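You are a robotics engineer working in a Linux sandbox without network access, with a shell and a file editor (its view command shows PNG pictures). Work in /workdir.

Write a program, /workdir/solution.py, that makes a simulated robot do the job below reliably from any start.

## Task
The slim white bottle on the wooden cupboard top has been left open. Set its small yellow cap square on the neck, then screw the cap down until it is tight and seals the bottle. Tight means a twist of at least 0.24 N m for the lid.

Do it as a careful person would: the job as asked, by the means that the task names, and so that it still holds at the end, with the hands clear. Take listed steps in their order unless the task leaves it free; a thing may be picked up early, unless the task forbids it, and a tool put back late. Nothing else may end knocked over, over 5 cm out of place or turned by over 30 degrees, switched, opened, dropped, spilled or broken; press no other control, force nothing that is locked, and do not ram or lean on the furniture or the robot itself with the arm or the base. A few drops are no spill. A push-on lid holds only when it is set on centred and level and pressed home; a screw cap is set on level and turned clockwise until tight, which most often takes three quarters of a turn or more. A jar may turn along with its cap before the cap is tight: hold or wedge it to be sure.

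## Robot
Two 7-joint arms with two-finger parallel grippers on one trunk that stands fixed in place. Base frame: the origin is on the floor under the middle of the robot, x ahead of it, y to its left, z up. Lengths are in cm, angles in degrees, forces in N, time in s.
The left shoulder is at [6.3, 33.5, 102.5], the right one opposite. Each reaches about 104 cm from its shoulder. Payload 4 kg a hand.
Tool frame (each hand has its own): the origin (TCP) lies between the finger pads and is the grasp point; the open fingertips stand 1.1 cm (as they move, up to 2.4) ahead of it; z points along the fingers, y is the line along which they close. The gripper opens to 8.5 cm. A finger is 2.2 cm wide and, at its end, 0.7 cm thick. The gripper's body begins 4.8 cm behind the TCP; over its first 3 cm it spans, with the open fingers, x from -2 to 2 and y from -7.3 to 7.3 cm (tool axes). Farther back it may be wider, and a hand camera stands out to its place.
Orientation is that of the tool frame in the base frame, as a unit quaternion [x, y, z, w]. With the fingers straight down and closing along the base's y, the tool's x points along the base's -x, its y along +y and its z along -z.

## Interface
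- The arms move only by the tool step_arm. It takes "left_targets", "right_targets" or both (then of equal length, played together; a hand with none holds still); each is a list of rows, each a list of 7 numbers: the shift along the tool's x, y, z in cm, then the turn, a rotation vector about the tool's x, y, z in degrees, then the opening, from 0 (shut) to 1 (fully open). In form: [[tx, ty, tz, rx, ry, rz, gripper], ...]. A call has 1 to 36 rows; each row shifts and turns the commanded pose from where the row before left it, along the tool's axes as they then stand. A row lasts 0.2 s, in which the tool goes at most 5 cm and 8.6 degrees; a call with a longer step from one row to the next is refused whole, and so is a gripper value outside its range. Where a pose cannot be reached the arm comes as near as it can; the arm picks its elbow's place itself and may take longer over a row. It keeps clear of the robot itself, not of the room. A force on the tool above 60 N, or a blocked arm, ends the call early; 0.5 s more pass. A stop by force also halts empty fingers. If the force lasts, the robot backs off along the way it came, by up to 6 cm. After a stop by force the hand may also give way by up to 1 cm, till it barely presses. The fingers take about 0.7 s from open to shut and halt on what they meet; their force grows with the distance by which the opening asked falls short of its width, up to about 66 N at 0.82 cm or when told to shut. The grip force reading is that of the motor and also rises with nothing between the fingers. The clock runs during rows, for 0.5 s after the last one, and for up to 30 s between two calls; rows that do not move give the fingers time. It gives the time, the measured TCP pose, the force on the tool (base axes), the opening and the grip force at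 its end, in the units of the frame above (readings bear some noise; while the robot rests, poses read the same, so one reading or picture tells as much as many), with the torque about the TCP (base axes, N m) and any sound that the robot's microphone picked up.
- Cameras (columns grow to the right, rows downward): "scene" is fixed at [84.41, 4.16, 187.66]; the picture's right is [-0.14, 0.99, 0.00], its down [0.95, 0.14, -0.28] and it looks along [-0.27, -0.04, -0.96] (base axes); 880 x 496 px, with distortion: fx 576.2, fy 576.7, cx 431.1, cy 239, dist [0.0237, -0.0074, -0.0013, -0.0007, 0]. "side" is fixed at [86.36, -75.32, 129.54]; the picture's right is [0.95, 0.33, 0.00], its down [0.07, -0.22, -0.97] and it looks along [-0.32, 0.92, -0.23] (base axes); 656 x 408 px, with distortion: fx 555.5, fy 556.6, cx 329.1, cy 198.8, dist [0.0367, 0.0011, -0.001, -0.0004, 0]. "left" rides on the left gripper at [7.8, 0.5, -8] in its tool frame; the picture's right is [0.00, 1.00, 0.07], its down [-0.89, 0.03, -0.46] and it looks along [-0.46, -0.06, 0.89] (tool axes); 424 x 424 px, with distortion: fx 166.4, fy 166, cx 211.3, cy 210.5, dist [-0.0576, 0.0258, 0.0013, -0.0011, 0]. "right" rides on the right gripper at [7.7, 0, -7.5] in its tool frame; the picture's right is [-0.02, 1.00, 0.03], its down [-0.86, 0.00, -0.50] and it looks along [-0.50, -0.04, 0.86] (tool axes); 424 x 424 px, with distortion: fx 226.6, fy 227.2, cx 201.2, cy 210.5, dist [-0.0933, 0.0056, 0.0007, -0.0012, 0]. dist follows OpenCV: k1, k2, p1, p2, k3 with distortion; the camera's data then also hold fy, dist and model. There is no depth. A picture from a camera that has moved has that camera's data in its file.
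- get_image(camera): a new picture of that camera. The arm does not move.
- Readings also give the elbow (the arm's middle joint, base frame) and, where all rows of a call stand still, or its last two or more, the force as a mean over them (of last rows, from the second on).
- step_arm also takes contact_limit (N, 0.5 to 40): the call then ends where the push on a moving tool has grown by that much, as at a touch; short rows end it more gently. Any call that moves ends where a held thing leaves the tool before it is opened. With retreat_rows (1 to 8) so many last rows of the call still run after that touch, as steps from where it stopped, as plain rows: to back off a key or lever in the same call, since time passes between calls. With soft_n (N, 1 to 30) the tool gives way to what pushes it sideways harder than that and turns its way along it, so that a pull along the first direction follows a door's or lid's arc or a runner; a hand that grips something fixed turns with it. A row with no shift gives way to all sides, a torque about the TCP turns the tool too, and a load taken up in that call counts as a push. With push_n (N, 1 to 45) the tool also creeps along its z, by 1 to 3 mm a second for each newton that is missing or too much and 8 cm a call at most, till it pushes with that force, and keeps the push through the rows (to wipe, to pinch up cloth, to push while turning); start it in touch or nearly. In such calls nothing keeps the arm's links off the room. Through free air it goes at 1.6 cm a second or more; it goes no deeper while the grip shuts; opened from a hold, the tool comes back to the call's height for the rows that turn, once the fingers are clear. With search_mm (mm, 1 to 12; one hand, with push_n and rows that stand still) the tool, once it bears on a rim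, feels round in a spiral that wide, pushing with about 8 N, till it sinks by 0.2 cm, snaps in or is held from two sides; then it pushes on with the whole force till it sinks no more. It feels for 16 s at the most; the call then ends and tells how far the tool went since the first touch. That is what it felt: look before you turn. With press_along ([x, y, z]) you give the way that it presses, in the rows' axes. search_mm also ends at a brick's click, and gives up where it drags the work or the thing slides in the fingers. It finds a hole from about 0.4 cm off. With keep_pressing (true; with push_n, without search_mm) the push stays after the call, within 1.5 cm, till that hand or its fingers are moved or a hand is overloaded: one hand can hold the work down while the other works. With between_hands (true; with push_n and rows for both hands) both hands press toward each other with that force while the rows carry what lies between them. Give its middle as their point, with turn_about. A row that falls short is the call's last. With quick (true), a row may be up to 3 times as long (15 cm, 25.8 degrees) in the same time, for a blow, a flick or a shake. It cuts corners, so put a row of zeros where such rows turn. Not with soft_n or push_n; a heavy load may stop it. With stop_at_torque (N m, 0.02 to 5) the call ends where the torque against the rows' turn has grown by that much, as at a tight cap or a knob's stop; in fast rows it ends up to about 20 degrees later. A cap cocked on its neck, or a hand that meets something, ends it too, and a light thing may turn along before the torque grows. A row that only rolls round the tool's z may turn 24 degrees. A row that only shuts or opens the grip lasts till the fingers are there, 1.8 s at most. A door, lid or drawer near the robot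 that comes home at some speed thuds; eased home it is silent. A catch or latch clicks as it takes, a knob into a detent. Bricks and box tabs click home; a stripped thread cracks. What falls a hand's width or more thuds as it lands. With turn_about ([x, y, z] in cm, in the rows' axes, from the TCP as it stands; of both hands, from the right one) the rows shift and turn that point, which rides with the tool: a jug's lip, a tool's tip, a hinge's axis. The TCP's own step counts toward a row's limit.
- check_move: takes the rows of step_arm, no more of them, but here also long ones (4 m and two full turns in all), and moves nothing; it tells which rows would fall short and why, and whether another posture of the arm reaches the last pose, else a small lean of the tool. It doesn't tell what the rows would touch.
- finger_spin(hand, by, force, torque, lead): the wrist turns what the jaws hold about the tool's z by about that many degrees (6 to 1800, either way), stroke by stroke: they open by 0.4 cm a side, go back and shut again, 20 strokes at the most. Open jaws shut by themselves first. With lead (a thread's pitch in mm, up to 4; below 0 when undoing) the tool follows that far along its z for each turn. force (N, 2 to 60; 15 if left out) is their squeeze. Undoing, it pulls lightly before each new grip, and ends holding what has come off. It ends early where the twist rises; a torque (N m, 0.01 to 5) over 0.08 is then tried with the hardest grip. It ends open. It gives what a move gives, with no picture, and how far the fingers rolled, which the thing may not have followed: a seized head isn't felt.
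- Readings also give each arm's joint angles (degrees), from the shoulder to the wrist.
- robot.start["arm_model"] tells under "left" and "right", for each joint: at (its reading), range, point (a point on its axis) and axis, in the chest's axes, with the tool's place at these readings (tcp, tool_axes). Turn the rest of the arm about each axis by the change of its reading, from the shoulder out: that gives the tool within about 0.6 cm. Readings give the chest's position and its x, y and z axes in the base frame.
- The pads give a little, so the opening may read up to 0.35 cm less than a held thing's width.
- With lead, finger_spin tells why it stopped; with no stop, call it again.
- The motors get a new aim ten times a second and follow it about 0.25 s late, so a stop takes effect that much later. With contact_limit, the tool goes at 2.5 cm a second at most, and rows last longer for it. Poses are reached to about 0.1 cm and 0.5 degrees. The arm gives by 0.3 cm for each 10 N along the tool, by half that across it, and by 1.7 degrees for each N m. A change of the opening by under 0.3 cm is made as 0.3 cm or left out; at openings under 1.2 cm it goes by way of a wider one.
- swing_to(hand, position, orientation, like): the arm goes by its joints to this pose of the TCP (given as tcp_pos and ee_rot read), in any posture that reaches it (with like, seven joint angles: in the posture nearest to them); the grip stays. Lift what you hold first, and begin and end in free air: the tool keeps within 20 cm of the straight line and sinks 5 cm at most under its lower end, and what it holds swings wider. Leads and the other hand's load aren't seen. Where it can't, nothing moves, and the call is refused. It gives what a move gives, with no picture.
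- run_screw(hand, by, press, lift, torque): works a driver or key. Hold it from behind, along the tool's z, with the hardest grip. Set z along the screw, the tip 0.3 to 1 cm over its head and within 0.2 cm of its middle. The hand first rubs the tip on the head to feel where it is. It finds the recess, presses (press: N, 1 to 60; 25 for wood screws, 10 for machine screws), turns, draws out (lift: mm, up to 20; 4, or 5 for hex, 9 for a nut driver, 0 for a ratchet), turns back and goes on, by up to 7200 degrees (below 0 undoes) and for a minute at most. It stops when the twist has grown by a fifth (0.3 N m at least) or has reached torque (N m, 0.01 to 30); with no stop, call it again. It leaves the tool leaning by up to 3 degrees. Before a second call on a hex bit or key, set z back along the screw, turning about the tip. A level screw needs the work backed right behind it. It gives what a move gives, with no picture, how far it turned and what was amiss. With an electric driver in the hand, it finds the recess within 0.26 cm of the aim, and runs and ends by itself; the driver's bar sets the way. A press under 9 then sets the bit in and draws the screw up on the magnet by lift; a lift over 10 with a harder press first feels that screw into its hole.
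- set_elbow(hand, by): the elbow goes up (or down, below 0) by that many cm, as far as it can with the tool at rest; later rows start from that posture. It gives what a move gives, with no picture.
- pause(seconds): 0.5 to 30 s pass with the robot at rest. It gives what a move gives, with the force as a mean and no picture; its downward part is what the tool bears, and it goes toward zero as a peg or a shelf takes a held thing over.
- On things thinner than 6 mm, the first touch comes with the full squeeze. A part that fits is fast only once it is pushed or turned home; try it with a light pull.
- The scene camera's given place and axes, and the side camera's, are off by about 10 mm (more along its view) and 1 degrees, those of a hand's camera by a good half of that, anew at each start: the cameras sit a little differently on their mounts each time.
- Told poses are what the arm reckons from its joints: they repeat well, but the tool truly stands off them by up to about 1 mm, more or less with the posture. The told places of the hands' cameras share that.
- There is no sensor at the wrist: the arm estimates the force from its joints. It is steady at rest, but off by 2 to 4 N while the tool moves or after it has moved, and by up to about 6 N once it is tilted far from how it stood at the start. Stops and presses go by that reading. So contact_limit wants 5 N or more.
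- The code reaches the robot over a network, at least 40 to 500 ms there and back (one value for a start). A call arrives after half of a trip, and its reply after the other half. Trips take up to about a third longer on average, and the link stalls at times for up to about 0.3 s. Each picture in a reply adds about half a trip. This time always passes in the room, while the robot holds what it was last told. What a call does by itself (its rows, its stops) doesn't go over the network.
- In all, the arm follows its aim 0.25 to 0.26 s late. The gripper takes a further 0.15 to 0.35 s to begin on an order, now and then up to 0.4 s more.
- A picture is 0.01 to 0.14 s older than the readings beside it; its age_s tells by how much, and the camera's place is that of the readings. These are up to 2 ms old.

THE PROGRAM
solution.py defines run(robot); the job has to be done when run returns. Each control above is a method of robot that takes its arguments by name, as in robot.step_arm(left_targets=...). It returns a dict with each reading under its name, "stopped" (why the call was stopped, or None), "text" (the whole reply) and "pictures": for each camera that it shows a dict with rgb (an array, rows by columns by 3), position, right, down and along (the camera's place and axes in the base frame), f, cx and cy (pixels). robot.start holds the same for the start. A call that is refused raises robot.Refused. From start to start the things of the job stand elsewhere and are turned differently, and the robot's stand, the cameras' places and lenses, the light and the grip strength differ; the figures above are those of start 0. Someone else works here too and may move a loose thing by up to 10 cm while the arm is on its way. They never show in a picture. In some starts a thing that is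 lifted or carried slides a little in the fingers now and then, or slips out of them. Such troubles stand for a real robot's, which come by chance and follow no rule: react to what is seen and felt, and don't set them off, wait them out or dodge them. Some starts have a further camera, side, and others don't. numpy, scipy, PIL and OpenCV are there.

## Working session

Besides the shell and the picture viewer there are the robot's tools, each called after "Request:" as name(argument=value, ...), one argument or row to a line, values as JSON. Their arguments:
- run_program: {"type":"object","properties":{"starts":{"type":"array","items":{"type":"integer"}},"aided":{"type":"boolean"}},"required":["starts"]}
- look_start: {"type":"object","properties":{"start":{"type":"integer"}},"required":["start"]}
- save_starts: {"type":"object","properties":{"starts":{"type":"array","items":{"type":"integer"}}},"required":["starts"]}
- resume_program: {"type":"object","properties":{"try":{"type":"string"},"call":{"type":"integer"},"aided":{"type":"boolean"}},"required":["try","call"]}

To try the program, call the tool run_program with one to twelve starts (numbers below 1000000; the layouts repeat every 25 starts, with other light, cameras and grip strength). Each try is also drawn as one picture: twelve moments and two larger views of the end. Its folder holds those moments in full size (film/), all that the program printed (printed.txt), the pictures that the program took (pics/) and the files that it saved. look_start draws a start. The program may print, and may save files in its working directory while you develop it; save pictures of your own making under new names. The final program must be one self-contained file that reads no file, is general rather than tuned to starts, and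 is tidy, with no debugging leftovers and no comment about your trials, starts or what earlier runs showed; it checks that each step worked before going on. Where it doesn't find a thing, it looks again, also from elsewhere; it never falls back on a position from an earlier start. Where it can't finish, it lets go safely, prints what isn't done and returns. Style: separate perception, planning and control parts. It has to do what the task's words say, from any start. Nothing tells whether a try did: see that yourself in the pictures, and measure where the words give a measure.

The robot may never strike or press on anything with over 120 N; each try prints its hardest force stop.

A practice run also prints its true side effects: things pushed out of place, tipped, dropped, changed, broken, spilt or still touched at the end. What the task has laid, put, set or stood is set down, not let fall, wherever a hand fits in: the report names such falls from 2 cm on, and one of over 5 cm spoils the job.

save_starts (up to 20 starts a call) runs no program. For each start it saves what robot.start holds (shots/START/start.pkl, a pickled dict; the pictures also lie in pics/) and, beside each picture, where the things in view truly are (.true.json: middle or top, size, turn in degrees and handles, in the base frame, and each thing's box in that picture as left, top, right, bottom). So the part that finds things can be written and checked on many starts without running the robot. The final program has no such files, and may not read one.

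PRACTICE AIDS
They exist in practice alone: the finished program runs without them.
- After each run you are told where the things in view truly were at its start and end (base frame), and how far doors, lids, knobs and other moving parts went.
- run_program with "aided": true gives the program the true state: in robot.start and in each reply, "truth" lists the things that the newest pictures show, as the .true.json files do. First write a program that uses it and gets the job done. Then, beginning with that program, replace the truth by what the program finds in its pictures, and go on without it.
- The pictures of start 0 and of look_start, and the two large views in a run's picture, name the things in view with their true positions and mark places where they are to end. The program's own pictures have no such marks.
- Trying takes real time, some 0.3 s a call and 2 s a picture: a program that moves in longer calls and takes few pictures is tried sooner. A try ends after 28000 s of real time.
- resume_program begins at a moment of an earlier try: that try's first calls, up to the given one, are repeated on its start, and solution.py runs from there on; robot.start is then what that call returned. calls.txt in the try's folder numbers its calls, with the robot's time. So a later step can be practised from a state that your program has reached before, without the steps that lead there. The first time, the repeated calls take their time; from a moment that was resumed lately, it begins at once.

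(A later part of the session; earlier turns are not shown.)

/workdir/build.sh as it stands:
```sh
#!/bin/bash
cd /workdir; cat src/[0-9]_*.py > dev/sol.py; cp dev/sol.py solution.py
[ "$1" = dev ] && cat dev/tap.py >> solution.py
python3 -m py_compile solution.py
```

```bash
cd /workdir; cat src/3_control.py
```

```text
# ------------------------------------------------------------------------------------------------
# Control
# ------------------------------------------------------------------------------------------------

MAX_ROWS = 36
TOUCH_FORCE, GUARD_FORCE, SCREW_PUSH = 6.0, 14.0, 6.0
BOTTLE_SQUEEZE = 20.0
CARRY_OPENING, SCREW_OPENING = 2.25, 2.05
WANTED_TWIST = 0.55
LEAST_TURN, MOST_TURN = 150.0, 1100.0


class Hand:
    """One arm, its gripper and its camera. Both hands share the newest readings."""

    def __init__(self, robot, readings, side):
        self.robot, self.readings, self.side = robot, readings, side
        self.opening = min(self.reading("grip_width"), FULL_OPENING)
        self.mount_turn, self.mount_shift = np.eye(3), np.zeros(3)

    def reading(self, name):
        return self.readings[f"{self.side}_{name}"]

    @property
    def pose(self):
        return Pose(np.array(self.reading("tcp_pos"), float),
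                    Rotation.from_quat(self.reading("ee_rot")).as_matrix())

    @property
    def holds(self):
        return self.reading("gripper_force") > 6 and self.reading("grip_width") > self.opening + 0.12

    def call(self, name, **arguments):
        """Run a control; returns why it was stopped, or None."""
        try:
            reply = getattr(self.robot, name)(**arguments)
        except self.robot.Refused as refusal:
            raise Setback(f"{name} was refused: {refusal}") from refusal
        self.readings.update(reply)
        return reply["stopped"]

    def play(self, motions, **options):
        rows = [[*map(float, motion), self.opening / FULL_OPENING] for motion in motions]
        for first in range(0, len(rows), MAX_ROWS):
            stopped = self.call("step_arm", **{f"{self.side}_targets": rows[first:first + MAX_ROWS]}, **options)
            if stopped:
                return stopped
        return None

    def head_for(self, goal, step, **options):
        """Go straight toward a pose by step a row; returns why it was stopped, or None."""
        start = self.pose
        shift = goal.position - start.position
        turn = Rotation.from_matrix(start.axes.T @ goal.axes).as_rotvec(degrees=True)
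        count = int(max(np.linalg.norm(shift) / step, np.linalg.norm(turn) / 6)) + 1
        return self.play([[*(shift / count) @ start.axes @ rotation(turn * row / count), *(turn / count)]
                          for row in range(count)], **options)

    def move(self, goal, step=2.5, guarded=False, within=0.4):
        """Go to a pose and make sure of getting there. A guarded move is slow and ends at a touch."""
        options = {"contact_limit": GUARD_FORCE} if guarded else {}
        for _ in range(3):
            stopped = self.head_for(goal, step, **options)
            if stopped:
                raise Setback(stopped)
            miss = np.linalg.norm(self.pose.position - goal.position)
            if miss < within:
                break
        if miss > 0.6 or Rotation.from_matrix(self.pose.axes.T @ goal.axes).magnitude() > np.radians(3):
            raise Setback(f"the {self.side} hand fell short of its goal")

    def feel_down(self, goal):
        """Creep toward a pose; tells whether something was touched on the way."""
        return self.head_for(goal, 0.1, contact_limit=TOUCH_FORCE) is not None

    def rise_to(self, height):
        if self.pose.position[2] < height - 0.5:
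            self.move(Pose(at_height(self.pose.position, height), self.pose.axes), 1.5)

    def swing(self, goal, posture):
        stopped = self.call("swing_to", hand=self.side, position=goal.position.tolist(),
                            orientation=Rotation.from_matrix(goal.axes).as_quat().tolist(), like=posture)
        if stopped:
            raise Setback(stopped)

    def roll(self, angle, step, **options):
        """Turn about the fingers' line; returns how far it went, and why it stopped or None."""
        start, count = self.pose.axes, int(np.ceil(abs(angle) / step))
        stopped = self.play([[0, 0, 0, 0, 0, angle / count]] * count, **options)
        return Rotation.from_matrix(start.T @ self.pose.axes).as_rotvec(degrees=True)[2], stopped

    def set_opening(self, opening):
        self.opening = float(opening)
        self.play(np.zeros((2, 6)))

    def rest(self):
        self.call("pause", seconds=0.5)

    def tool_view(self, picture=None):
        """A picture, a new one if none is given, with its camera as told in the tool frame."""
        if picture is None:
            self.rest()
            picture = self.robot.get_image(camera=self.side)["pictures"][self.side]
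        axes = np.array([picture[name] for name in ("right", "down", "along")]).T
        return View(picture, self.pose.local(np.array(picture["position"])), self.pose.axes.T @ axes)

    def placed(self, view, pose):
        """A view from the tool frame put into the base frame, its mounting error taken out."""
        view = View(view.picture, pose.place_of(view.position + self.mount_shift),
                    pose.axes @ self.mount_turn @ view.axes)
        view.cover(map(pose.place_of, gripper_parts(self.reading("grip_width"))))
        return view

    def look(self):
        view = self.tool_view()
        return self.placed(view, self.pose)


def persist(step, tries):
    """Run a step until it works."""
    for remaining in reversed(range(tries)):
        try:
            return step()
        except Setback as setback:
            if not remaining:
                raise Failure(str(setback)) from setback
            print(f"Trying again: {setback}")


class Job:
    """The steps of the job, and what is known so far."""

    def __init__(self, robot):
        readings = dict(robot.start)
        self.left, self.right = Hand(robot, readings, "left"), Hand(robot, readings, "right")
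        self.hands = (self.left, self.right)
        self.top = None
        self.bottle = None
        self.cap = None
        self.home = None
        self.neck = None
        self.rolled = 0.0
        self.to_do = ["set the cap on the neck", "screw the cap tight", "put the bottle back"]

    def run(self):
        self.get_ready()
        persist(self.take_bottle, 5)
        self.home = (self.bottle, heading_of(self.left.pose.axes[:, 2]))
        persist(self.close_bottle, 6)
        persist(self.return_bottle, 4)
        self.withdraw()

    # Looking round

    def get_ready(self):
        """Swing to the ready poses; correct each camera by how it sees its fingers before and after."""
        for hand in (self.right, self.left):
            before = hand.tool_view()
            hand.swing(READY[hand.side], POSTURES[hand.side])
            hand.mount_turn, hand.mount_shift = find_mount_error([before, hand.tool_view()],
                                                                 hand.reading("grip_width"))

    def seek_bottle(self):
        """Find the bottle, and what else stands about, from as many lookouts as it takes."""
        views = [self.left.look()]
        for lookout in LOOKOUTS:
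            self.right.move(lookout)
            views.append(self.right.look())
            foot = find_bottle(views) if len(views) > 2 else None
            if foot is not None:
                self.right.move(LOOKOUTS[1])
                self.bottle = foot
                self.top = Worktop(foot[2], *find_front_edge(views[1:], foot[2]), np.zeros((0, 3)))
                self.top.clutter = find_clutter(views, self.top, foot)
                return
        raise Setback("the bottle was not found")

    def seek_cap(self):
        for lookout in LOOKOUTS:
            self.right.move(lookout)
            self.cap = find_cap(self.right.look(), self.top.height)
            if self.cap is not None:
                return
        raise Setback("the cap was not found")

    # The bottle

    def sight_bottle(self):
        foot = fit_bottle([self.left.look()], self.bottle, [1.8, 1.8, 1.0])
        if foot is None:
            raise Setback("the bottle is not where it was")
        self.bottle, self.top.height = foot, foot[2]

    def take_bottle(self):
        """Close in on the bottle with a new look at each stage, and grip it."""
        self.seek_bottle()
        heading = plan_hold_heading(self.bottle, self.top)
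        try:
            for stage in BOTTLE_APPROACH:
                self.left.move(hold_pose(self.bottle, heading, *stage), guarded=stage != BOTTLE_APPROACH[0])
                self.sight_bottle()
            self.grip_bottle(heading)
        except Setback:
            self.withdraw()
            raise

    def grip_bottle(self, heading):
        self.left.move(hold_pose(self.bottle, heading), guarded=True, within=0.12)
        for squash in (0.65, 0.96, 1.27, 1.58):
            self.left.set_opening(2 * BOTTLE_RADIUS - squash)
            if self.left.reading("gripper_force") > BOTTLE_SQUEEZE:
                return
        self.left.set_opening(FULL_OPENING)
        raise Setback("the bottle is not between the fingers")

    def regrip_bottle(self):
        """Let the bottle stand by itself, so that it is upright on the top, and grip it anew."""
        self.left.set_opening(FULL_OPENING)
        self.bottle = at_height(self.left.pose.position, self.bottle[2])
        try:
            self.sight_bottle()
            self.grip_bottle(heading_of(self.left.pose.axes[:, 2]))
        except Setback:
            self.withdraw()
            persist(self.take_bottle, 3)

    def carry_bottle(self, goal, heading=None):
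        """Carry the bottle upright, just above the top, and set it down."""
        lift = 0.7 * UP
        try:
            self.left.move(self.left.pose.shifted(lift), 0.3)
            for spot in plan_route(self.bottle, goal, self.top, self.cap):
                self.left.move(hold_pose(spot, heading if spot is goal else None).shifted(lift), guarded=True)
        finally:
            here = self.left.pose
            self.left.feel_down(Pose(at_height(here.position, goal[2] + HOLD_HEIGHT - 0.15), here.axes))

    def stand_bottle_at(self, goal):
        if level_distance(goal, self.bottle) > 0.5:
            try:
                self.carry_bottle(goal)
            finally:
                self.regrip_bottle()

    def return_bottle(self):
        goal, heading = self.home
        if level_distance(goal, self.bottle) > 1:
            try:
                self.carry_bottle(at_height(goal, self.bottle[2]), heading)
            except Setback:
                self.regrip_bottle()
                raise
        self.to_do.remove("put the bottle back")

    # The cap

    def close_bottle(self):
        try:
            self.seek_cap()
            self.stand_bottle_at(plan_stand(self.bottle, self.top, self.cap))
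            grasp = self.take_cap()
            self.seat_cap(*grasp)
            self.to_do = self.to_do[-2:]
            self.screw_cap()
            self.to_do = self.to_do[-1:]
        finally:
            self.clear_right_hand()

    def sight_cap(self, tolerance):
        cap = find_cap(self.right.look(), self.top.height)
        if cap is None or level_distance(cap, self.cap) > tolerance:
            raise Setback("the cap is not where it was")
        self.cap = cap

    def take_cap(self):
        """Pinch the cap and lift it; returns its middle and its axis in the tool frame."""
        hand, top = self.right, self.top
        axes = best_pinch(cap_pinches(self.cap, top), self.bottle, self.left.pose)[1].axes
        hand.set_opening(CAP_OPENING)
        for height in (TRANSIT_HEIGHT, 13, 6):
            hand.move(pinch_pose(self.cap, top.height, axes).backed_to(top.height + height))
            self.sight_cap(2)
        pinch = pinch_pose(self.cap, top.height, axes)
        hand.move(pinch.shifted(0.6 * UP), guarded=True)
        if not hand.feel_down(pinch.shifted(-2 * UP)):
            raise Setback("the fingers did not reach the top")
        felt = lowest_fingertip(hand.pose, hand.reading("grip_width"))
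        if abs(felt - top.height) > 1.2:
            raise Setback("the fingers came down on something")
        top.height = felt
        hand.move(pinch_pose(self.cap, top.height, axes), 0.5)
        self.sight_cap(1.5)
        hand.move(pinch_pose(self.cap, top.height, axes), 0.5, within=0.1)
        hand.set_opening(CARRY_OPENING)
        if not hand.holds or abs(hand.reading("grip_width") - 2 * CAP_RADIUS) > 0.4:
            raise Setback("the cap is not between the fingers")
        grasp = hand.pose.local(self.cap), UP @ hand.pose.axes
        self.cap = None
        return grasp

    def seat_cap(self, middle, axis):
        """Bring the cap level over the mouth, as both cameras see them, and lower it on the neck."""
        hand = self.right
        if not suits_screwing(self.bottle - level_direction(0)):
            hand.move(hand.pose.backed_to(self.top.height + TRANSIT_HEIGHT), 1.0)
            persist(lambda: self.stand_bottle_at(plan_stand(self.bottle, self.top)), 3)
        mouth = self.bottle + BOTTLE_HEIGHT * UP
        axes = rotation((seating_heading(self.left.pose) - heading_of(hand.pose.axes[:, 2])) * UP) @ hand.pose.axes

        def over_mouth(gap):
            return Pose(mouth + (gap + CAP_HEIGHT / 2) * UP - axes @ middle, axes)

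        hand.move(hand.pose.backed_to(max(over_mouth(HOVER_GAP).position[2], hand.pose.position[2])), 1.0)
        for _ in range(3):
            hand.move(over_mouth(HOVER_GAP), 1.0)
            views = [self.left.look(), hand.look()]
            pose = hand.pose
            mouth = measure_mouth(views, mouth)
            seen_middle, seen_axis = measure_cap(views, pose.place_of(middle), pose.axes @ axis, pose.axes[:, 1])
            middle, axis = pose.local(seen_middle), seen_axis @ pose.axes
            tilt = turn_between(seen_axis, UP)
            axes = rotation(tilt) @ pose.axes
            if np.linalg.norm(tilt) < 3 and level_distance(seen_middle, mouth) < 0.3:
                break
        hand.move(over_mouth(1.2), 0.5, within=0.06)
        hand.feel_down(over_mouth(-0.9))
        if hand.pose.position[2] > over_mouth(0.2).position[2]:
            hand.play(np.zeros((4, 6)), push_n=8, search_mm=5)
        if not hand.holds or hand.pose.position[2] > over_mouth(0.2).position[2]:
            raise Setback("the cap did not go over the neck")
        self.neck = mouth
        self.cap = hand.pose.place_of(middle)
        hand.set_opening(RELEASE_OPENING)

    def twist(self):
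        """The twist between the two hands, but for a steady offset in the readings."""
        self.right.rest()
        return (self.right.reading("ft_torque")[2] - self.left.reading("ft_torque")[2]) / 2

    def inspect_cap(self):
        views = [self.left.look(), self.right.look()]
        self.cap, axis = measure_cap(views, self.cap, UP, self.right.pose.axes[:, 1])

    def screw_cap(self):
        hand = self.right
        upright = tool_axes(seating_heading(self.left.pose), 0)
        hand.move(pinch_pose(self.cap, self.cap[2] - CAP_HEIGHT / 2 + 0.2, upright), 0.5)
        self.inspect_cap()
        grip = pinch_pose(self.cap, self.cap[2] - CAP_HEIGHT / 2 + 0.1, upright)
        hand.move(grip, 0.5, within=0.06)
        idle = [self.twist()]
        hand.set_opening(SCREW_OPENING)
        turned = 0.0
        while turned < MOST_TURN:
            if hand.reading("joint angles")[6] < -140:
                self.unwind()
                hand.set_opening(SCREW_OPENING)
            if not hand.holds:
                raise Setback("the cap is not between the fingers")
            angle, stopped = hand.roll(30, 2.5, push_n=SCREW_PUSH, stop_at_torque=0.3)
            turned += angle
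            self.rolled += angle
            twist = self.twist()
            if not stopped and twist - np.median(idle) < 0.2:
                idle.append(twist)
                continue
            for _ in range(10):
                if twist - np.median(idle) >= WANTED_TWIST:
                    print(f"The cap is tight: {twist - np.median(idle):.2f} N m after {turned:.0f} degrees.")
                    self.unwind()
                    self.inspect_cap()
                    self.cap = None
                    return
                angle, _ = hand.roll(1.5, 1.5)
                turned += angle
                self.rolled += angle
                twist = self.twist()
        raise Failure("the cap turns without getting tight")

    def unwind(self):
        """Let go of the cap and roll the wrist back."""
        self.right.set_opening(RELEASE_OPENING)
        if abs(self.rolled) > 1:
            self.right.roll(-self.rolled, 15)
            self.rolled = 0.0

    # Leaving

    def clear_right_hand(self):
        hand = self.right
        self.unwind()
        pose = hand.pose
        if pose.position[2] < self.top.height + TRANSIT_HEIGHT - 0.5:
            if pose.axes[2, 2] < -0.99:
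                hand.move(Pose(pose.position + UP, pose.axes @ rotation([0, -20, 0])), 0.5)
            hand.move(hand.pose.backed_to(self.top.height + TRANSIT_HEIGHT), 1.5)
        hand.move(READY["right"])

    def withdraw(self):
        hand = self.left
        hand.set_opening(FULL_OPENING)
        if self.top is not None and hand.pose.position[2] < self.top.height + HOLD_HEIGHT + 2:
            foot, heading = hand.pose.position - HOLD_HEIGHT * UP, heading_of(hand.pose.axes[:, 2])
            for stage in BOTTLE_APPROACH[-2::-1]:
                hand.move(hold_pose(foot, heading, *stage), 1.0)
            hand.move(READY["left"])


def run(robot):
    job = Job(robot)
    try:
        job.run()
    except (Failure, Setback) as trouble:
        print(f"Not done: {', '.join(job.to_do)} ({trouble}).")
        job.withdraw()
```

```bash
cd /workdir; ./build.sh dev; cat runs/013_start0/log.txt | cut -c1-170 | head -230 | tail -150; ls runs/013_start0; cat runs/013_start0/printed.txt
```

```text
 #31 shot 10 left ('mic', [87.6, -4.3, 97.8], -103.0, 0) ('lid', [75.5, -13.3, 92.0], 133.0, 0)
  = fit_outline ([87.59 -4.59 91.1 ] 0.50) 0.1s
  = fit_bottle [87.59 -4.59 91.1 ] 0.1s
  ERR fit_bottle [-0.01 -0.29 -0.05]
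>> grip_bottle
 #32 L 43.4 [87.62, -4.54, 98.63] F [-0.9, 0.1, 1.7] w 8.53 0.1 q67 [-47.3, -45.0] ey 9.9
 #33 L 45.2 [87.57, -4.59, 98.64] F [-0.3, 0.1, 2.0] w 4.41 14.3 q67 [-47.4, -44.5] ey 9.7
 #34 L 46.4 [87.56, -4.58, 98.64] F [-0.4, 0.4, 1.7] w 4.32 32.6 q67 [-47.3, -44.5] ey 9.7
>> close_bottle
>> seek_cap
 #35 R 48.8 [49.92, -11.9, 127.96] F [-0.4, -0.7, 1.0] w 8.53 0.0 q67 [94.0, 148.0] ey -31.99
 #37 shot 11 right ('mic', [87.6, -4.4, 97.8], -105.0, 0) ('lid', [75.5, -13.3, 92.0], 133.0, 0)
  = fit_outline ([ 75.1  -13.27  92.  ] 1.00) 0.0s
  = find_cap [ 75.1  -13.27  92.  ] 0.0s
  ERR find_cap [-0.4   0.03  0.  ]
  = plan_stand [60.5 -3.  91.1] 0.0s
>> stand_bottle_at
>> carry_bottle
 #38 L 51.2 [87.6, -4.61, 99.34] F [-0.7, 0.3, 0.3] w 4.32 33.2 q67 [-46.8, -44.8] ey 9.88
  = plan_route ([60.5 -3.  91.1]) 0.0s
 #39 L 62.6 [60.52, -2.88, 99.25] F [-1.7, 1.0, -0.4] w 4.29 31.5 q67 [-89.4, -31.6] ey 11.09
 #40 L 64.8 [60.54, -2.84, 98.9] F [-1.6, 0.4, 1.6] w 4.29 31.6 q67 [-89.8, -31.2] ey 11.1 stopped in row 8 (left hand): the force on the tool changed by as much as was a
>> regrip_bottle
 #41 L 66.4 [60.54, -2.83, 98.89] F [-1.8, 0.8, 1.4] w 8.53 0.0 q67 [-89.9, -31.2] ey 11.1
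>> sight_bottle
 #43 shot 12 left ('mic', [60.2, -2.2, 97.8], -128.0, 0) ('lid', [75.5, -13.3, 92.0], 133.0, 0)
  = fit_outline ([60.12 -2.48 91.04] 0.68) 0.1s
  = fit_bottle [60.12 -2.48 91.04] 0.1s
  ERR fit_bottle [-0.08 -0.28 -0.11]
>> grip_bottle
 #44 L 68.5 [60.04, -2.53, 98.55] F [-1.9, 1.0, 1.0] w 8.53 0.1 q67 [-90.4, -30.4] ey 11.09
 #45 L 70.1 [60.06, -2.52, 98.6] F [-1.5, 1.5, 1.4] w 4.35 13.8 q67 [-90.4, -30.4] ey 11.08
 #46 L 71.5 [60.06, -2.51, 98.6] F [-1.7, 1.3, 1.1] w 4.29 33.1 q67 [-90.4, -30.4] ey 11.21
>> take_cap
 #47 R 73.4 [49.91, -11.95, 127.97] F [-0.9, -0.6, 1.4] w 5.25 0.1 q67 [93.8, 148.1] ey -32.08
 #48 R 75.8 [66.78, -13.38, 115.05] F [-2.3, 0.3, 1.5] w 5.25 0.1 q67 [86.1, 151.4] ey -29.6
>> sight_cap
 #50 shot 13 right ('mic', [60.1, -2.3, 97.8], -129.0, 0) ('lid', [75.5, -13.3, 92.0], 133.0, 0)
  = fit_outline ([ 75.29 -13.32  91.94] 0.94) 0.0s
  = find_cap [ 75.29 -13.32  91.94] 0.0s
  ERR find_cap [-0.21 -0.02 -0.06]
 #51 R 78.7 [71.0, -13.4, 104.07] F [-1.2, -0.8, 1.2] w 5.25 0.0 q67 [70.8, 148.7] ey -30.18
>> sight_cap
 #53 shot 14 right ('mic', [60.1, -2.3, 97.8], -129.0, 0) ('lid', [75.5, -13.3, 92.0], 133.0, 0)
  = fit_outline ([ 75.41 -13.32  91.94] 0.90) 0.0s
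  = find_cap [ 75.41 -13.32  91.94] 0.0s
  ERR find_cap [-0.09 -0.02 -0.06]
 #54 R 81.1 [73.67, -13.3, 97.06] F [-0.4, -0.3, 0.4] w 5.25 0.3 q67 [62.9, 147.0] ey -29.69
>> sight_cap
 #56 shot 15 right ('mic', [60.1, -2.3, 97.8], -129.0, 0) ('lid', [75.5, -13.3, 92.0], 133.0, 0)
  = fit_outline ([ 75.49 -13.34  91.94] 0.99) 0.0s
  = find_cap [ 75.49 -13.34  91.94] 0.0s
  ERR find_cap [-0.01 -0.04 -0.06]
 #57 R 84.1 [74.89, -13.37, 94.43] F [-1.3, -0.3, 2.0] w 5.25 0.1 q67 [61.3, 147.4] ey -29.62
 #58 R 88.2 [74.95, -13.32, 93.38] F [-1.3, -0.4, 3.2] w 5.25 0.3 q67 [60.1, 146.9] ey -29.5 stopped in row 18 (right hand): the force on the tool changed by as much as w
 #59 R 89.1 [74.82, -13.32, 93.92] F [-1.0, -0.9, -0.4] w 5.25 0.1 q67 [60.6, 147.1] ey -29.62
>> sight_cap
 #61 shot 16 right ('mic', [60.1, -2.3, 97.8], -129.0, 0) ('lid', [75.5, -13.3, 92.0], 133.0, 0)
  = fit_outline ([ 75.31 -13.33  92.1 ] 1.00) 0.0s
  = find_cap [ 75.31 -13.33  92.1 ] 0.0s
  ERR find_cap [-0.19 -0.03  0.1 ]
 #62 R 91.1 [74.77, -13.3, 93.95] F [-0.1, -0.5, 0.0] w 5.25 0.1 q67 [59.8, 146.4] ey -29.39
 #63 R 92.7 [74.74, -13.31, 93.99] F [-0.3, 0.0, 0.1] w 2.73 27.7 q67 [59.8, 146.4] ey -29.39
  = take_cap ([ 0.13 -0.02  1.97] [-0.35 -0.01 -0.94]) 0.2s
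>> seat_cap
 #64 R 96.7 [69.21, -13.43, 109.16] F [-0.6, -1.0, -0.7] w 2.73 27.1 q67 [76.8, 149.7] ey -30.11
 #65 R 100.2 [59.45, -2.42, 109.18] F [-0.4, -1.2, 1.0] w 2.73 27.4 q67 [78.0, 127.9] ey -24.71
 #67 shot 17 left ('mic', [60.1, -2.3, 97.8], -129.0, 0) ('lid', [60.1, -2.4, 107.4], 126.0, 2)
 #69 shot 18 right ('mic', [60.1, -2.3, 97.8], -129.0, 0) ('lid', [60.1, -2.4, 107.4], 126.0, 2)
  = fit_outline ([ 60.13  -2.68 103.51] 0.94) 0.1s
  = fit_outline ([ 59.94  -2.4  103.68] 0.88) 0.1s
  = measure_mouth [ 59.91  -2.4  103.69] 0.3s
  = fit_outline ([ 60.08  -2.62 107.43  -3.4 ] 0.51) 0.1s
  = fit_outline ([ 60.26  -2.51 107.27  -1.77] 0.98) 0.0s
  = measure_cap ([ 59.98  -2.49 107.43] [-0.06 -0.    1.  ]) 0.1s
 #70 R 103.8 [59.55, -2.27, 109.21] F [-0.5, 0.2, 0.6] w 2.73 26.7 q67 [83.4, 130.0] ey -23.91
 #72 shot 19 left ('mic', [60.1, -2.3, 97.8], -129.0, 0) ('lid', [60.1, -2.3, 107.4], 125.0, 1)
 #74 shot 20 right ('mic', [60.1, -2.3, 97.8], -129.0, 0) ('lid', [60.1, -2.3, 107.4], 125.0, 1)
  = fit_outline ([ 60.09  -2.66 103.52] 0.94) 0.2s
  = fit_outline ([ 59.83  -2.37 103.82] 0.92) 0.1s
  = measure_mouth [ 59.89  -2.38 103.71] 0.3s
  = fit_outline ([ 60.01  -2.49 107.42  -0.92] 0.50) 0.1s
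  = fit_outline ([ 60.2   -2.4  107.25   0.01] 0.98) 0.0s
  = measure_cap ([ 59.93  -2.38 107.43] [-0.01  0.01  1.  ]) 0.1s
 #75 R 107.9 [59.57, -2.35, 107.55] F [-1.0, -0.3, 1.2] w 2.73 27.0 q67 [80.8, 129.3] ey -24.19
 #76 R 108.7 [59.53, -2.26, 107.57] F [-0.6, -0.1, 0.5] w 2.73 26.9 q67 [81.7, 129.7] ey -24.1
 #77 R 111.1 [59.48, -2.26, 107.2] F [-0.9, 0.3, 1.4] w 2.73 26.9 q67 [80.2, 129.1] ey -24.29 stopped in row 9 (right hand): the force on the tool changed by as much as w
 #78 R 129.1 [59.42, -2.63, 106.02] F [2.1, 5.6, 6.8] w 2.73 27.1 q67 [76.5, 127.5] ey -24.89 the right tool went since the first touch: [-0.35, -0.4, 0.0]
 #79 R 131.3 [59.45, -2.58, 106.07] F [-2.1, 0.1, -1.0] w 4.44 0.1 q67 [76.9, 127.6] ey -24.79
>> screw_cap
 #80 R 132.5 [59.61, -3.02, 105.53] F [-2.3, -0.4, 0.0] w 4.44 0.1 q67 [102.4, 137.3] ey -21.78
 #81 R 133.5 [59.79, -2.7, 106.22] F [-1.4, 0.0, -0.3] w 4.44 0.0 q67 [102.9, 137.3] ey -21.49
>> inspect_cap
 #83 shot 21 left ('mic', [60.1, -2.3, 97.8], -129.0, 0) ('lid', [60.1, -2.4, 104.2], 125.0, 0)
 #85 shot 22 right ('mic', [60.1, -2.3, 97.8], -129.0, 0) ('lid', [60.1, -2.4, 104.2], 125.0, 0)
  = fit_outline ([ 60.2   -2.82 104.07   0.89] 0.62) 0.1s
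  = fit_outline ([ 60.25  -2.41 104.05  -1.09] 1.00) 0.1s
  = measure_cap ([ 59.95  -2.42 104.31] [ 0.02 -0.    1.  ]) 0.1s
 #86 R 136.7 [59.96, -2.43, 106.21] F [-1.7, -0.2, 0.0] w 4.44 0.0 q67 [103.3, 138.0] ey -21.3
  = twist -0.04 0.0s
 #88 R 139.7 [59.96, -2.41, 106.23] F [-1.3, 0.4, 0.3] w 2.73 38.7 q67 [103.3, 138.0] ey -21.29
 #89 R 142.8 [59.94, -2.37, 106.2] F [-1.1, 2.6, 6.8] w 2.73 38.8 q67 [102.1, 109.1] ey -20.98
  = twist -0.13 0.0s
 #91 R 147.6 [59.97, -2.34, 106.16] F [-0.9, 1.8, 5.1] w 2.73 39.3 q67 [101.7, 79.8] ey -20.5
  = twist -0.11 0.0s
 #93 R 151.7 [60.01, -2.34, 106.12] F [0.2, 1.9, 6.5] w 2.73 38.7 q67 [101.7, 51.3] ey -20.0
  = twist -0.12 0.0s
 #95 R 155.8 [60.04, -2.37, 106.09] F [1.8, 2.8, 6.2] w 2.73 39.0 q67 [101.4, 22.7] ey -19.51
  = twist -0.02 0.0s
 #97 R 159.8 [60.11, -2.42, 106.04] F [1.0, 2.3, 6.3] w 2.73 38.9 q67 [101.1, -6.4] ey -19.01
  = twist -0.07 0.0s
 #99 R 163.9 [60.11, -2.44, 106.01] F [0.8, 1.8, 5.6] w 2.73 39.3 q67 [100.9, -34.8] ey -18.4
  = twist -0.11 0.0s
 #101 R 168.3 [60.09, -2.51, 105.97] F [0.2, 0.9, 5.3] w 2.73 39.4 q67 [100.7, -63.8] ey -17.88
  = twist 0.00 0.0s
 #103 R 173.1 [60.04, -2.52, 105.93] F [1.4, -0.5, 5.1] w 2.73 39.1 q67 [100.5, -92.5] ey -17.2
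  = twist 0.04 0.0s
 #105 R 177.3 [60.05, -2.49, 105.9] F [0.3, -0.3, 6.1] w 2.73 40.0 q67 [101.2, -120.8] ey -16.59
  = twist 0.21 0.0s
 #107 R 179.1 [60.04, -2.51, 105.9] F [0.9, 0.1, 5.0] w 2.73 39.2 q67 [101.1, -121.6] ey -16.5
  = twist 0.47 0.0s
 #109 R 180.9 [60.02, -2.51, 105.9] F [0.0, -0.1, 5.7] w 2.73 39.4 q67 [100.7, -122.7] ey -16.51
  = twist 0.72 0.0s
>> unwind
 #111 R 183.8 [60.03, -2.52, 105.9] F [-0.5, 1.3, 1.1] w 4.44 0.0 q67 [100.8, -122.8] ey -16.59
 #112 R 189.1 [59.95, -2.48, 105.43] F [-2.0, 0.6, 0.0] w 4.41 0.1 q67 [101.1, 136.0] ey -21.81
>> inspect_cap
 #114 shot 23 left ('mic', [60.1, -2.3, 97.8], -129.0, 0) ('lid', [60.1, -2.4, 103.9], -144.0, 0)
 #116 shot 24 right ('mic', [60.1, -2.3, 97.8], -129.0, 0) ('lid', [60.1, -2.4, 103.9], -144.0, 0)
  = fit_outline ([ 60.13  -2.74 103.82   1.12] 0.69) 0.1s
  = fit_outline ([ 60.19  -2.43 103.78  -1.87] 1.00) 0.1s
  = measure_cap ([ 59.93  -2.42 104.02] [ 0.02 -0.    1.  ]) 0.1s
>> clear_right_hand
>> unwind
 #117 R 192.5 [59.94, -2.51, 105.5] F [-1.8, 0.3, -0.2] w 4.44 0.1 q67 [101.1, 135.8] ey -21.81
 #118 R 193.9 [59.95, -2.51, 106.56] F [-1.1, 0.7, -1.4] w 4.44 0.1 q67 [75.1, 124.7] ey -24.5
 #119 R 195.8 [56.8, -2.03, 115.1] F [-1.1, -0.4, 0.0] w 4.41 0.0 q67 [88.3, 127.4] ey -24.11
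 #120 R 198.0 [50.01, -12.08, 127.99] F [-0.8, 0.1, 0.5] w 4.41 0.1 q67 [93.6, 148.8] ey -31.93
>> return_bottle
>> carry_bottle
 #121 L 199.2 [60.08, -2.5, 99.25] F [-0.3, 2.3, -1.4] w 4.29 32.9 q67 [-89.3, -30.5] ey 11.6
  = plan_route ([87.59 -4.59 91.04]) 0.0s
 #122 L 210.8 [87.55, -4.58, 99.3] F [0.0, 0.5, -0.5] w 4.29 32.3 q67 [-46.7, -44.8] ey 9.9
 #123 L 213.4 [87.58, -4.63, 98.59] F [0.1, 0.5, 2.5] w 4.29 32.7 q67 [-47.1, -44.3] ey 9.8
>> withdraw
 #124 L 215.4 [87.54, -4.63, 98.39] F [-0.3, 0.7, 1.3] w 8.53 0.1 q67 [-47.0, -44.2] ey 9.69
 #125 L 217.0 [84.15, -2.49, 98.86] F [-0.5, 0.3, 0.9] w 8.53 0.1 q67 [-53.7, -41.0] ey 9.79
 #126 L 218.8 [81.69, -0.82, 103.45] F [-1.1, 0.1, 1.7] w 8.53 0.0 q67 [-54.1, -43.2] ey 10.99
 #127 L 220.9 [80.84, -0.33, 110.37] F [-0.8, 1.6, -0.1] w 8.53 0.1 q67 [-47.6, -46.6] ey 13.11
 #128 L 223.5 [63.98, 14.09, 116.89] F [-1.2, 0.5, 0.7] w 8.53 0.0 q67 [-45.9, -53.8] ey 27.2
calls.txt
film
film.png
log.txt
pics
printed.txt
shots.pkl
solution.py
The cap is tight: 0.80 N m after 272 degrees.
```

Request:
run_program(
  starts=[2,4,5,6,7,8],
  aided=true,
)

```text
start 2: the program ran to its end; ended at 203 s after 125 calls; force stops 0; side effects: none; picture: runs/014_start2/film.png
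truly, at the start (base frame, cm): micellar water bottle middle [67.0, 5.4, 97.3], turned 44.0 degrees; lid middle [77.4, 24.4, 98.1], turned -121.0 degrees; lid middle [78.3, 17.6, 98.1], turned -78.0 degrees; teaspoon middle [66.4, -25.9, 91.3], turned 172.0 degrees; oil dropper bottle middle [77.4, 24.4, 94.6], turned -121.0 degrees; oil dropper bottle middle [78.3, 17.6, 94.6], turned -78.0 degrees; mug middle [68.0, -35.2, 95.4], turned -40.0 degrees
truly, at the end (base frame, cm): micellar water bottle middle [67.0, 5.5, 97.3], turned 43.0 degrees; lid middle [67.0, 5.5, 103.4], turned -177.0 degrees; lid middle [78.3, 17.6, 98.1], turned -78.0 degrees; lid middle [77.4, 24.4, 98.1], turned -121.0 degrees; oil dropper bottle middle [78.3, 17.6, 94.6], turned -78.0 degrees; oil dropper bottle middle [77.4, 24.4, 94.6], turned -121.0 degrees; scent diffuser mist key middle [77.7, 37.2, 94.3], slid to -0.0 (shut 0.0, open 0.2); scent diffuser lid middle [85.7, 40.6, 103.4], turned to -0.0 degrees (shut 0.0, open 80.0); scent diffuser middle [83.9, 40.5, 95.8], turned -87.0 degrees; teaspoon middle [66.4, -25.9, 91.3], turned 172.0 degrees; mug middle [68.0, -35.2, 95.4], turned -40.0 degrees; mint tea box middle [98.4, 11.2, 145.6], turned -92.0 degrees; camomile box middle [97.4, 22.9, 145.6], turned -90.0 degrees
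truly, parts that move: scent diffuser mist key slides from 0 (shut) to 2 (open) mm: -0 at the start, -0 to -0 on the way, -0 at the end; scent diffuser lid turns from 0 (shut) to 80 (open) degrees: -0 at the start, -0 to -0 on the way, -0 at the end
The cap is tight: 0.76 N m after 271 degrees.

start 4: the program ran to its end; ended at 227 s after 143 calls; force stops 0; side effects: none; picture: runs/014_start4/film.png
truly, at the start (base frame, cm): micellar water bottle middle [71.8, -2.4, 98.2], turned -174.0 degrees; lid middle [70.1, -9.2, 92.5], turned 43.0 degrees; teaspoon middle [71.3, -28.8, 92.3], turned -178.0 degrees; mug middle [64.3, -42.1, 96.3], turned -53.0 degrees
truly, at the end (base frame, cm): micellar water bottle middle [71.8, -2.5, 98.2], turned -178.0 degrees; lid middle [71.8, -2.5, 104.3], turned 129.0 degrees; lid middle [90.1, 17.7, 99.0], turned -31.0 degrees; lid middle [91.1, 10.9, 99.0], turned -113.0 degrees; scent diffuser mist key middle [83.1, 30.7, 95.3], slid to -0.0 (shut 0.0, open 0.2); oil dropper bottle middle [90.1, 17.7, 95.6], turned -31.0 degrees; oil dropper bottle middle [91.1, 10.9, 95.6], turned -113.0 degrees; scent diffuser lid middle [91.2, 33.9, 104.4], turned to -0.0 degrees (shut 0.0, open 80.0); scent diffuser middle [89.4, 33.9, 96.8], turned -89.0 degrees; teaspoon middle [71.3, -28.8, 92.3], turned -178.0 degrees
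truly, parts that move: scent diffuser mist key slides from 0 (shut) to 2 (open) mm: -0 at the start, -0 to -0 on the way, -0 at the end; scent diffuser lid turns from 0 (shut) to 80 (open) degrees: -0 at the start, -0 to -0 on the way, -0 at the end
CHEAT fit_bottle None [71.8  -2.4  91.55]
The cap is tight: 0.61 N m after 274 degrees.

start 5: the program ran to its end; ended at 253 s after 143 calls; force stops 0; side effects: none; picture: runs/014_start5/film.png
truly, at the start (base frame, cm): micellar water bottle middle [84.3, -19.4, 96.9], turned -2.0 degrees; teaspoon middle [62.5, -38.1, 90.9], turned 139.0 degrees
truly, at the end (base frame, cm): micellar water bottle middle [84.4, -19.3, 96.9], turned 2.0 degrees; scent diffuser mist key middle [85.2, 25.2, 93.9], slid to -0.0 (shut 0.0, open 0.2); scent diffuser lid middle [93.3, 28.3, 103.0], turned to -0.0 degrees (shut 0.0, open 80.0); scent diffuser middle [91.6, 28.3, 95.4], turned -89.0 degrees; lid middle [100.3, 7.9, 97.7], turned -49.0 degrees; lid middle [84.4, -19.3, 103.0], turned -179.0 degrees; lid middle [100.6, 2.8, 97.7], turned -95.0 degrees; oil dropper bottle middle [100.3, 7.9, 94.2], turned -49.0 degrees; oil dropper bottle middle [100.6, 2.8, 94.2], turned -95.0 degrees
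truly, parts that move: scent diffuser mist key slides from 0 (shut) to 2 (open) mm: -0 at the start, -0 to -0 on the way, -0 at the end; scent diffuser lid turns from 0 (shut) to 80 (open) degrees: -0 at the start, -0 to -0 on the way, -0 at the end
CHEAT fit_bottle None [ 84.3  -19.4   90.25]
CHEAT fit_bottle None [63.7  -7.6  90.25]
The cap is tight: 0.73 N m after 272 degrees.

start 6: the program ran to its end; ended at 215 s after 127 calls; force stops 0; side effects: none; picture: runs/014_start6/film.png
truly, at the start (base frame, cm): micellar water bottle middle [89.9, -15.8, 97.3], turned 10.0 degrees; teaspoon middle [59.2, -30.1, 91.4], turned 158.0 degrees; mug middle [60.4, -45.7, 95.4], turned -98.0 degrees
truly, at the end (base frame, cm): micellar water bottle middle [89.9, -15.9, 97.3], turned 7.0 degrees; scent diffuser mist key middle [84.3, 28.2, 94.4], slid to -0.0 (shut 0.0, open 0.2); scent diffuser lid middle [92.7, 30.7, 103.5], turned to -0.0 degrees (shut 0.0, open 80.0); scent diffuser middle [90.9, 30.8, 95.9], turned -93.0 degrees; lid middle [99.1, 9.4, 98.1], turned -57.0 degrees; lid middle [98.3, 3.8, 98.1], turned -77.0 degrees; teaspoon middle [59.2, -30.1, 91.4], turned 158.0 degrees; lid middle [89.9, -15.9, 103.4], turned 179.0 degrees; oil dropper bottle middle [99.1, 9.4, 94.7], turned -57.0 degrees; oil dropper bottle middle [98.3, 3.8, 94.7], turned -77.0 degrees
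truly, parts that move: scent diffuser mist key slides from 0 (shut) to 2 (open) mm: -0 at the start, -0 to -0 on the way, -0 at the end; scent diffuser lid turns from 0 (shut) to 80 (open) degrees: -0 at the start, -0 to -0 on the way, -0 at the end
The cap is tight: 0.80 N m after 275 degrees.

start 7: the program ran to its end; ended at 203 s after 126 calls; force stops 0; side effects: none; picture: runs/014_start7/film.png
truly, at the start (base frame, cm): micellar water bottle middle [86.0, -21.0, 96.9], turned 83.0 degrees; teaspoon middle [62.1, -42.7, 91.0], turned -179.0 degrees; air conditioner control warmer key middle [20.2, 45.3, 127.3], slid to -0.0 (shut 0.0, open 0.2); air conditioner control cooler key middle [16.6, 45.6, 127.3], slid to -0.0 (shut 0.0, open 0.2); lid middle [73.4, -23.2, 91.2], turned 42.0 degrees
truly, at the end (base frame, cm): micellar water bottle middle [86.1, -20.9, 96.9], turned 84.0 degrees; scent diffuser mist key middle [86.2, 17.4, 94.0], slid to -0.0 (shut 0.0, open 0.2); scent diffuser lid middle [94.7, 19.7, 103.1], turned to -0.0 degrees (shut 0.0, open 80.0); scent diffuser middle [92.9, 19.8, 95.5], turned -95.0 degrees; lid middle [86.1, -20.9, 103.0], turned 145.0 degrees
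truly, parts that move: air conditioner control warmer key slides from 0 (shut) to 2 (open) mm: -0 at the start, -0 to -0 on the way, -0 at the end; air conditioner control cooler key slides from 0 (shut) to 2 (open) mm: -0 at the start, -0 to -0 on the way, -0 at the end; scent diffuser mist key slides from 0 (shut) to 2 (open) mm: -0 at the start, -0 to -0 on the way, -0 at the end; scent diffuser lid turns from 0 (shut) to 80 (open) degrees: -0 at the start, -0 to -0 on the way, -0 at the end
The cap is tight: 0.63 N m after 273 degrees.

start 8: the program ran to its end; ended at 211 s after 124 calls; force stops 0; side effects: none; picture: runs/014_start8/film.png
truly, at the start (base frame, cm): micellar water bottle middle [76.2, -17.6, 98.4], turned -46.0 degrees; teaspoon middle [58.2, -34.1, 92.5], turned 176.0 degrees; lid middle [66.1, -19.1, 92.7], turned 83.0 degrees; mug middle [59.0, -47.6, 96.5], turned -128.0 degrees; lid middle [87.3, 4.9, 99.2], turned -119.0 degrees
truly, at the end (base frame, cm): micellar water bottle middle [76.4, -17.6, 98.4], turned -46.0 degrees; scent diffuser mist key middle [81.1, 24.6, 95.5], slid to -0.0 (shut 0.0, open 0.2); lid middle [87.3, 4.9, 99.2], turned -119.0 degrees; scent diffuser lid middle [89.6, 26.8, 104.6], turned to -0.0 degrees (shut 0.0, open 80.0); lid middle [89.7, 10.4, 99.2], turned -125.0 degrees; oil dropper bottle middle [87.3, 4.9, 95.8], turned -119.0 degrees; oil dropper bottle middle [89.7, 10.4, 95.8], turned -125.0 degrees; scent diffuser middle [87.8, 27.0, 97.0], turned -95.0 degrees; lid middle [76.4, -17.6, 104.5], turned 178.0 degrees; teaspoon middle [58.2, -34.1, 92.5], turned 176.0 degrees; scent diffuser plug middle [107.5, 16.2, 103.3], turned -95.0 degrees
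truly, parts that move: scent diffuser mist key slides from 0 (shut) to 2 (open) mm: -0 at the start, -0 to -0 on the way, -0 at the end; scent diffuser lid turns from 0 (shut) to 80 (open) degrees: -0 at the start, -0 to -0 on the way, -0 at the end
The cap is tight: 0.77 N m after 273 degrees.
```

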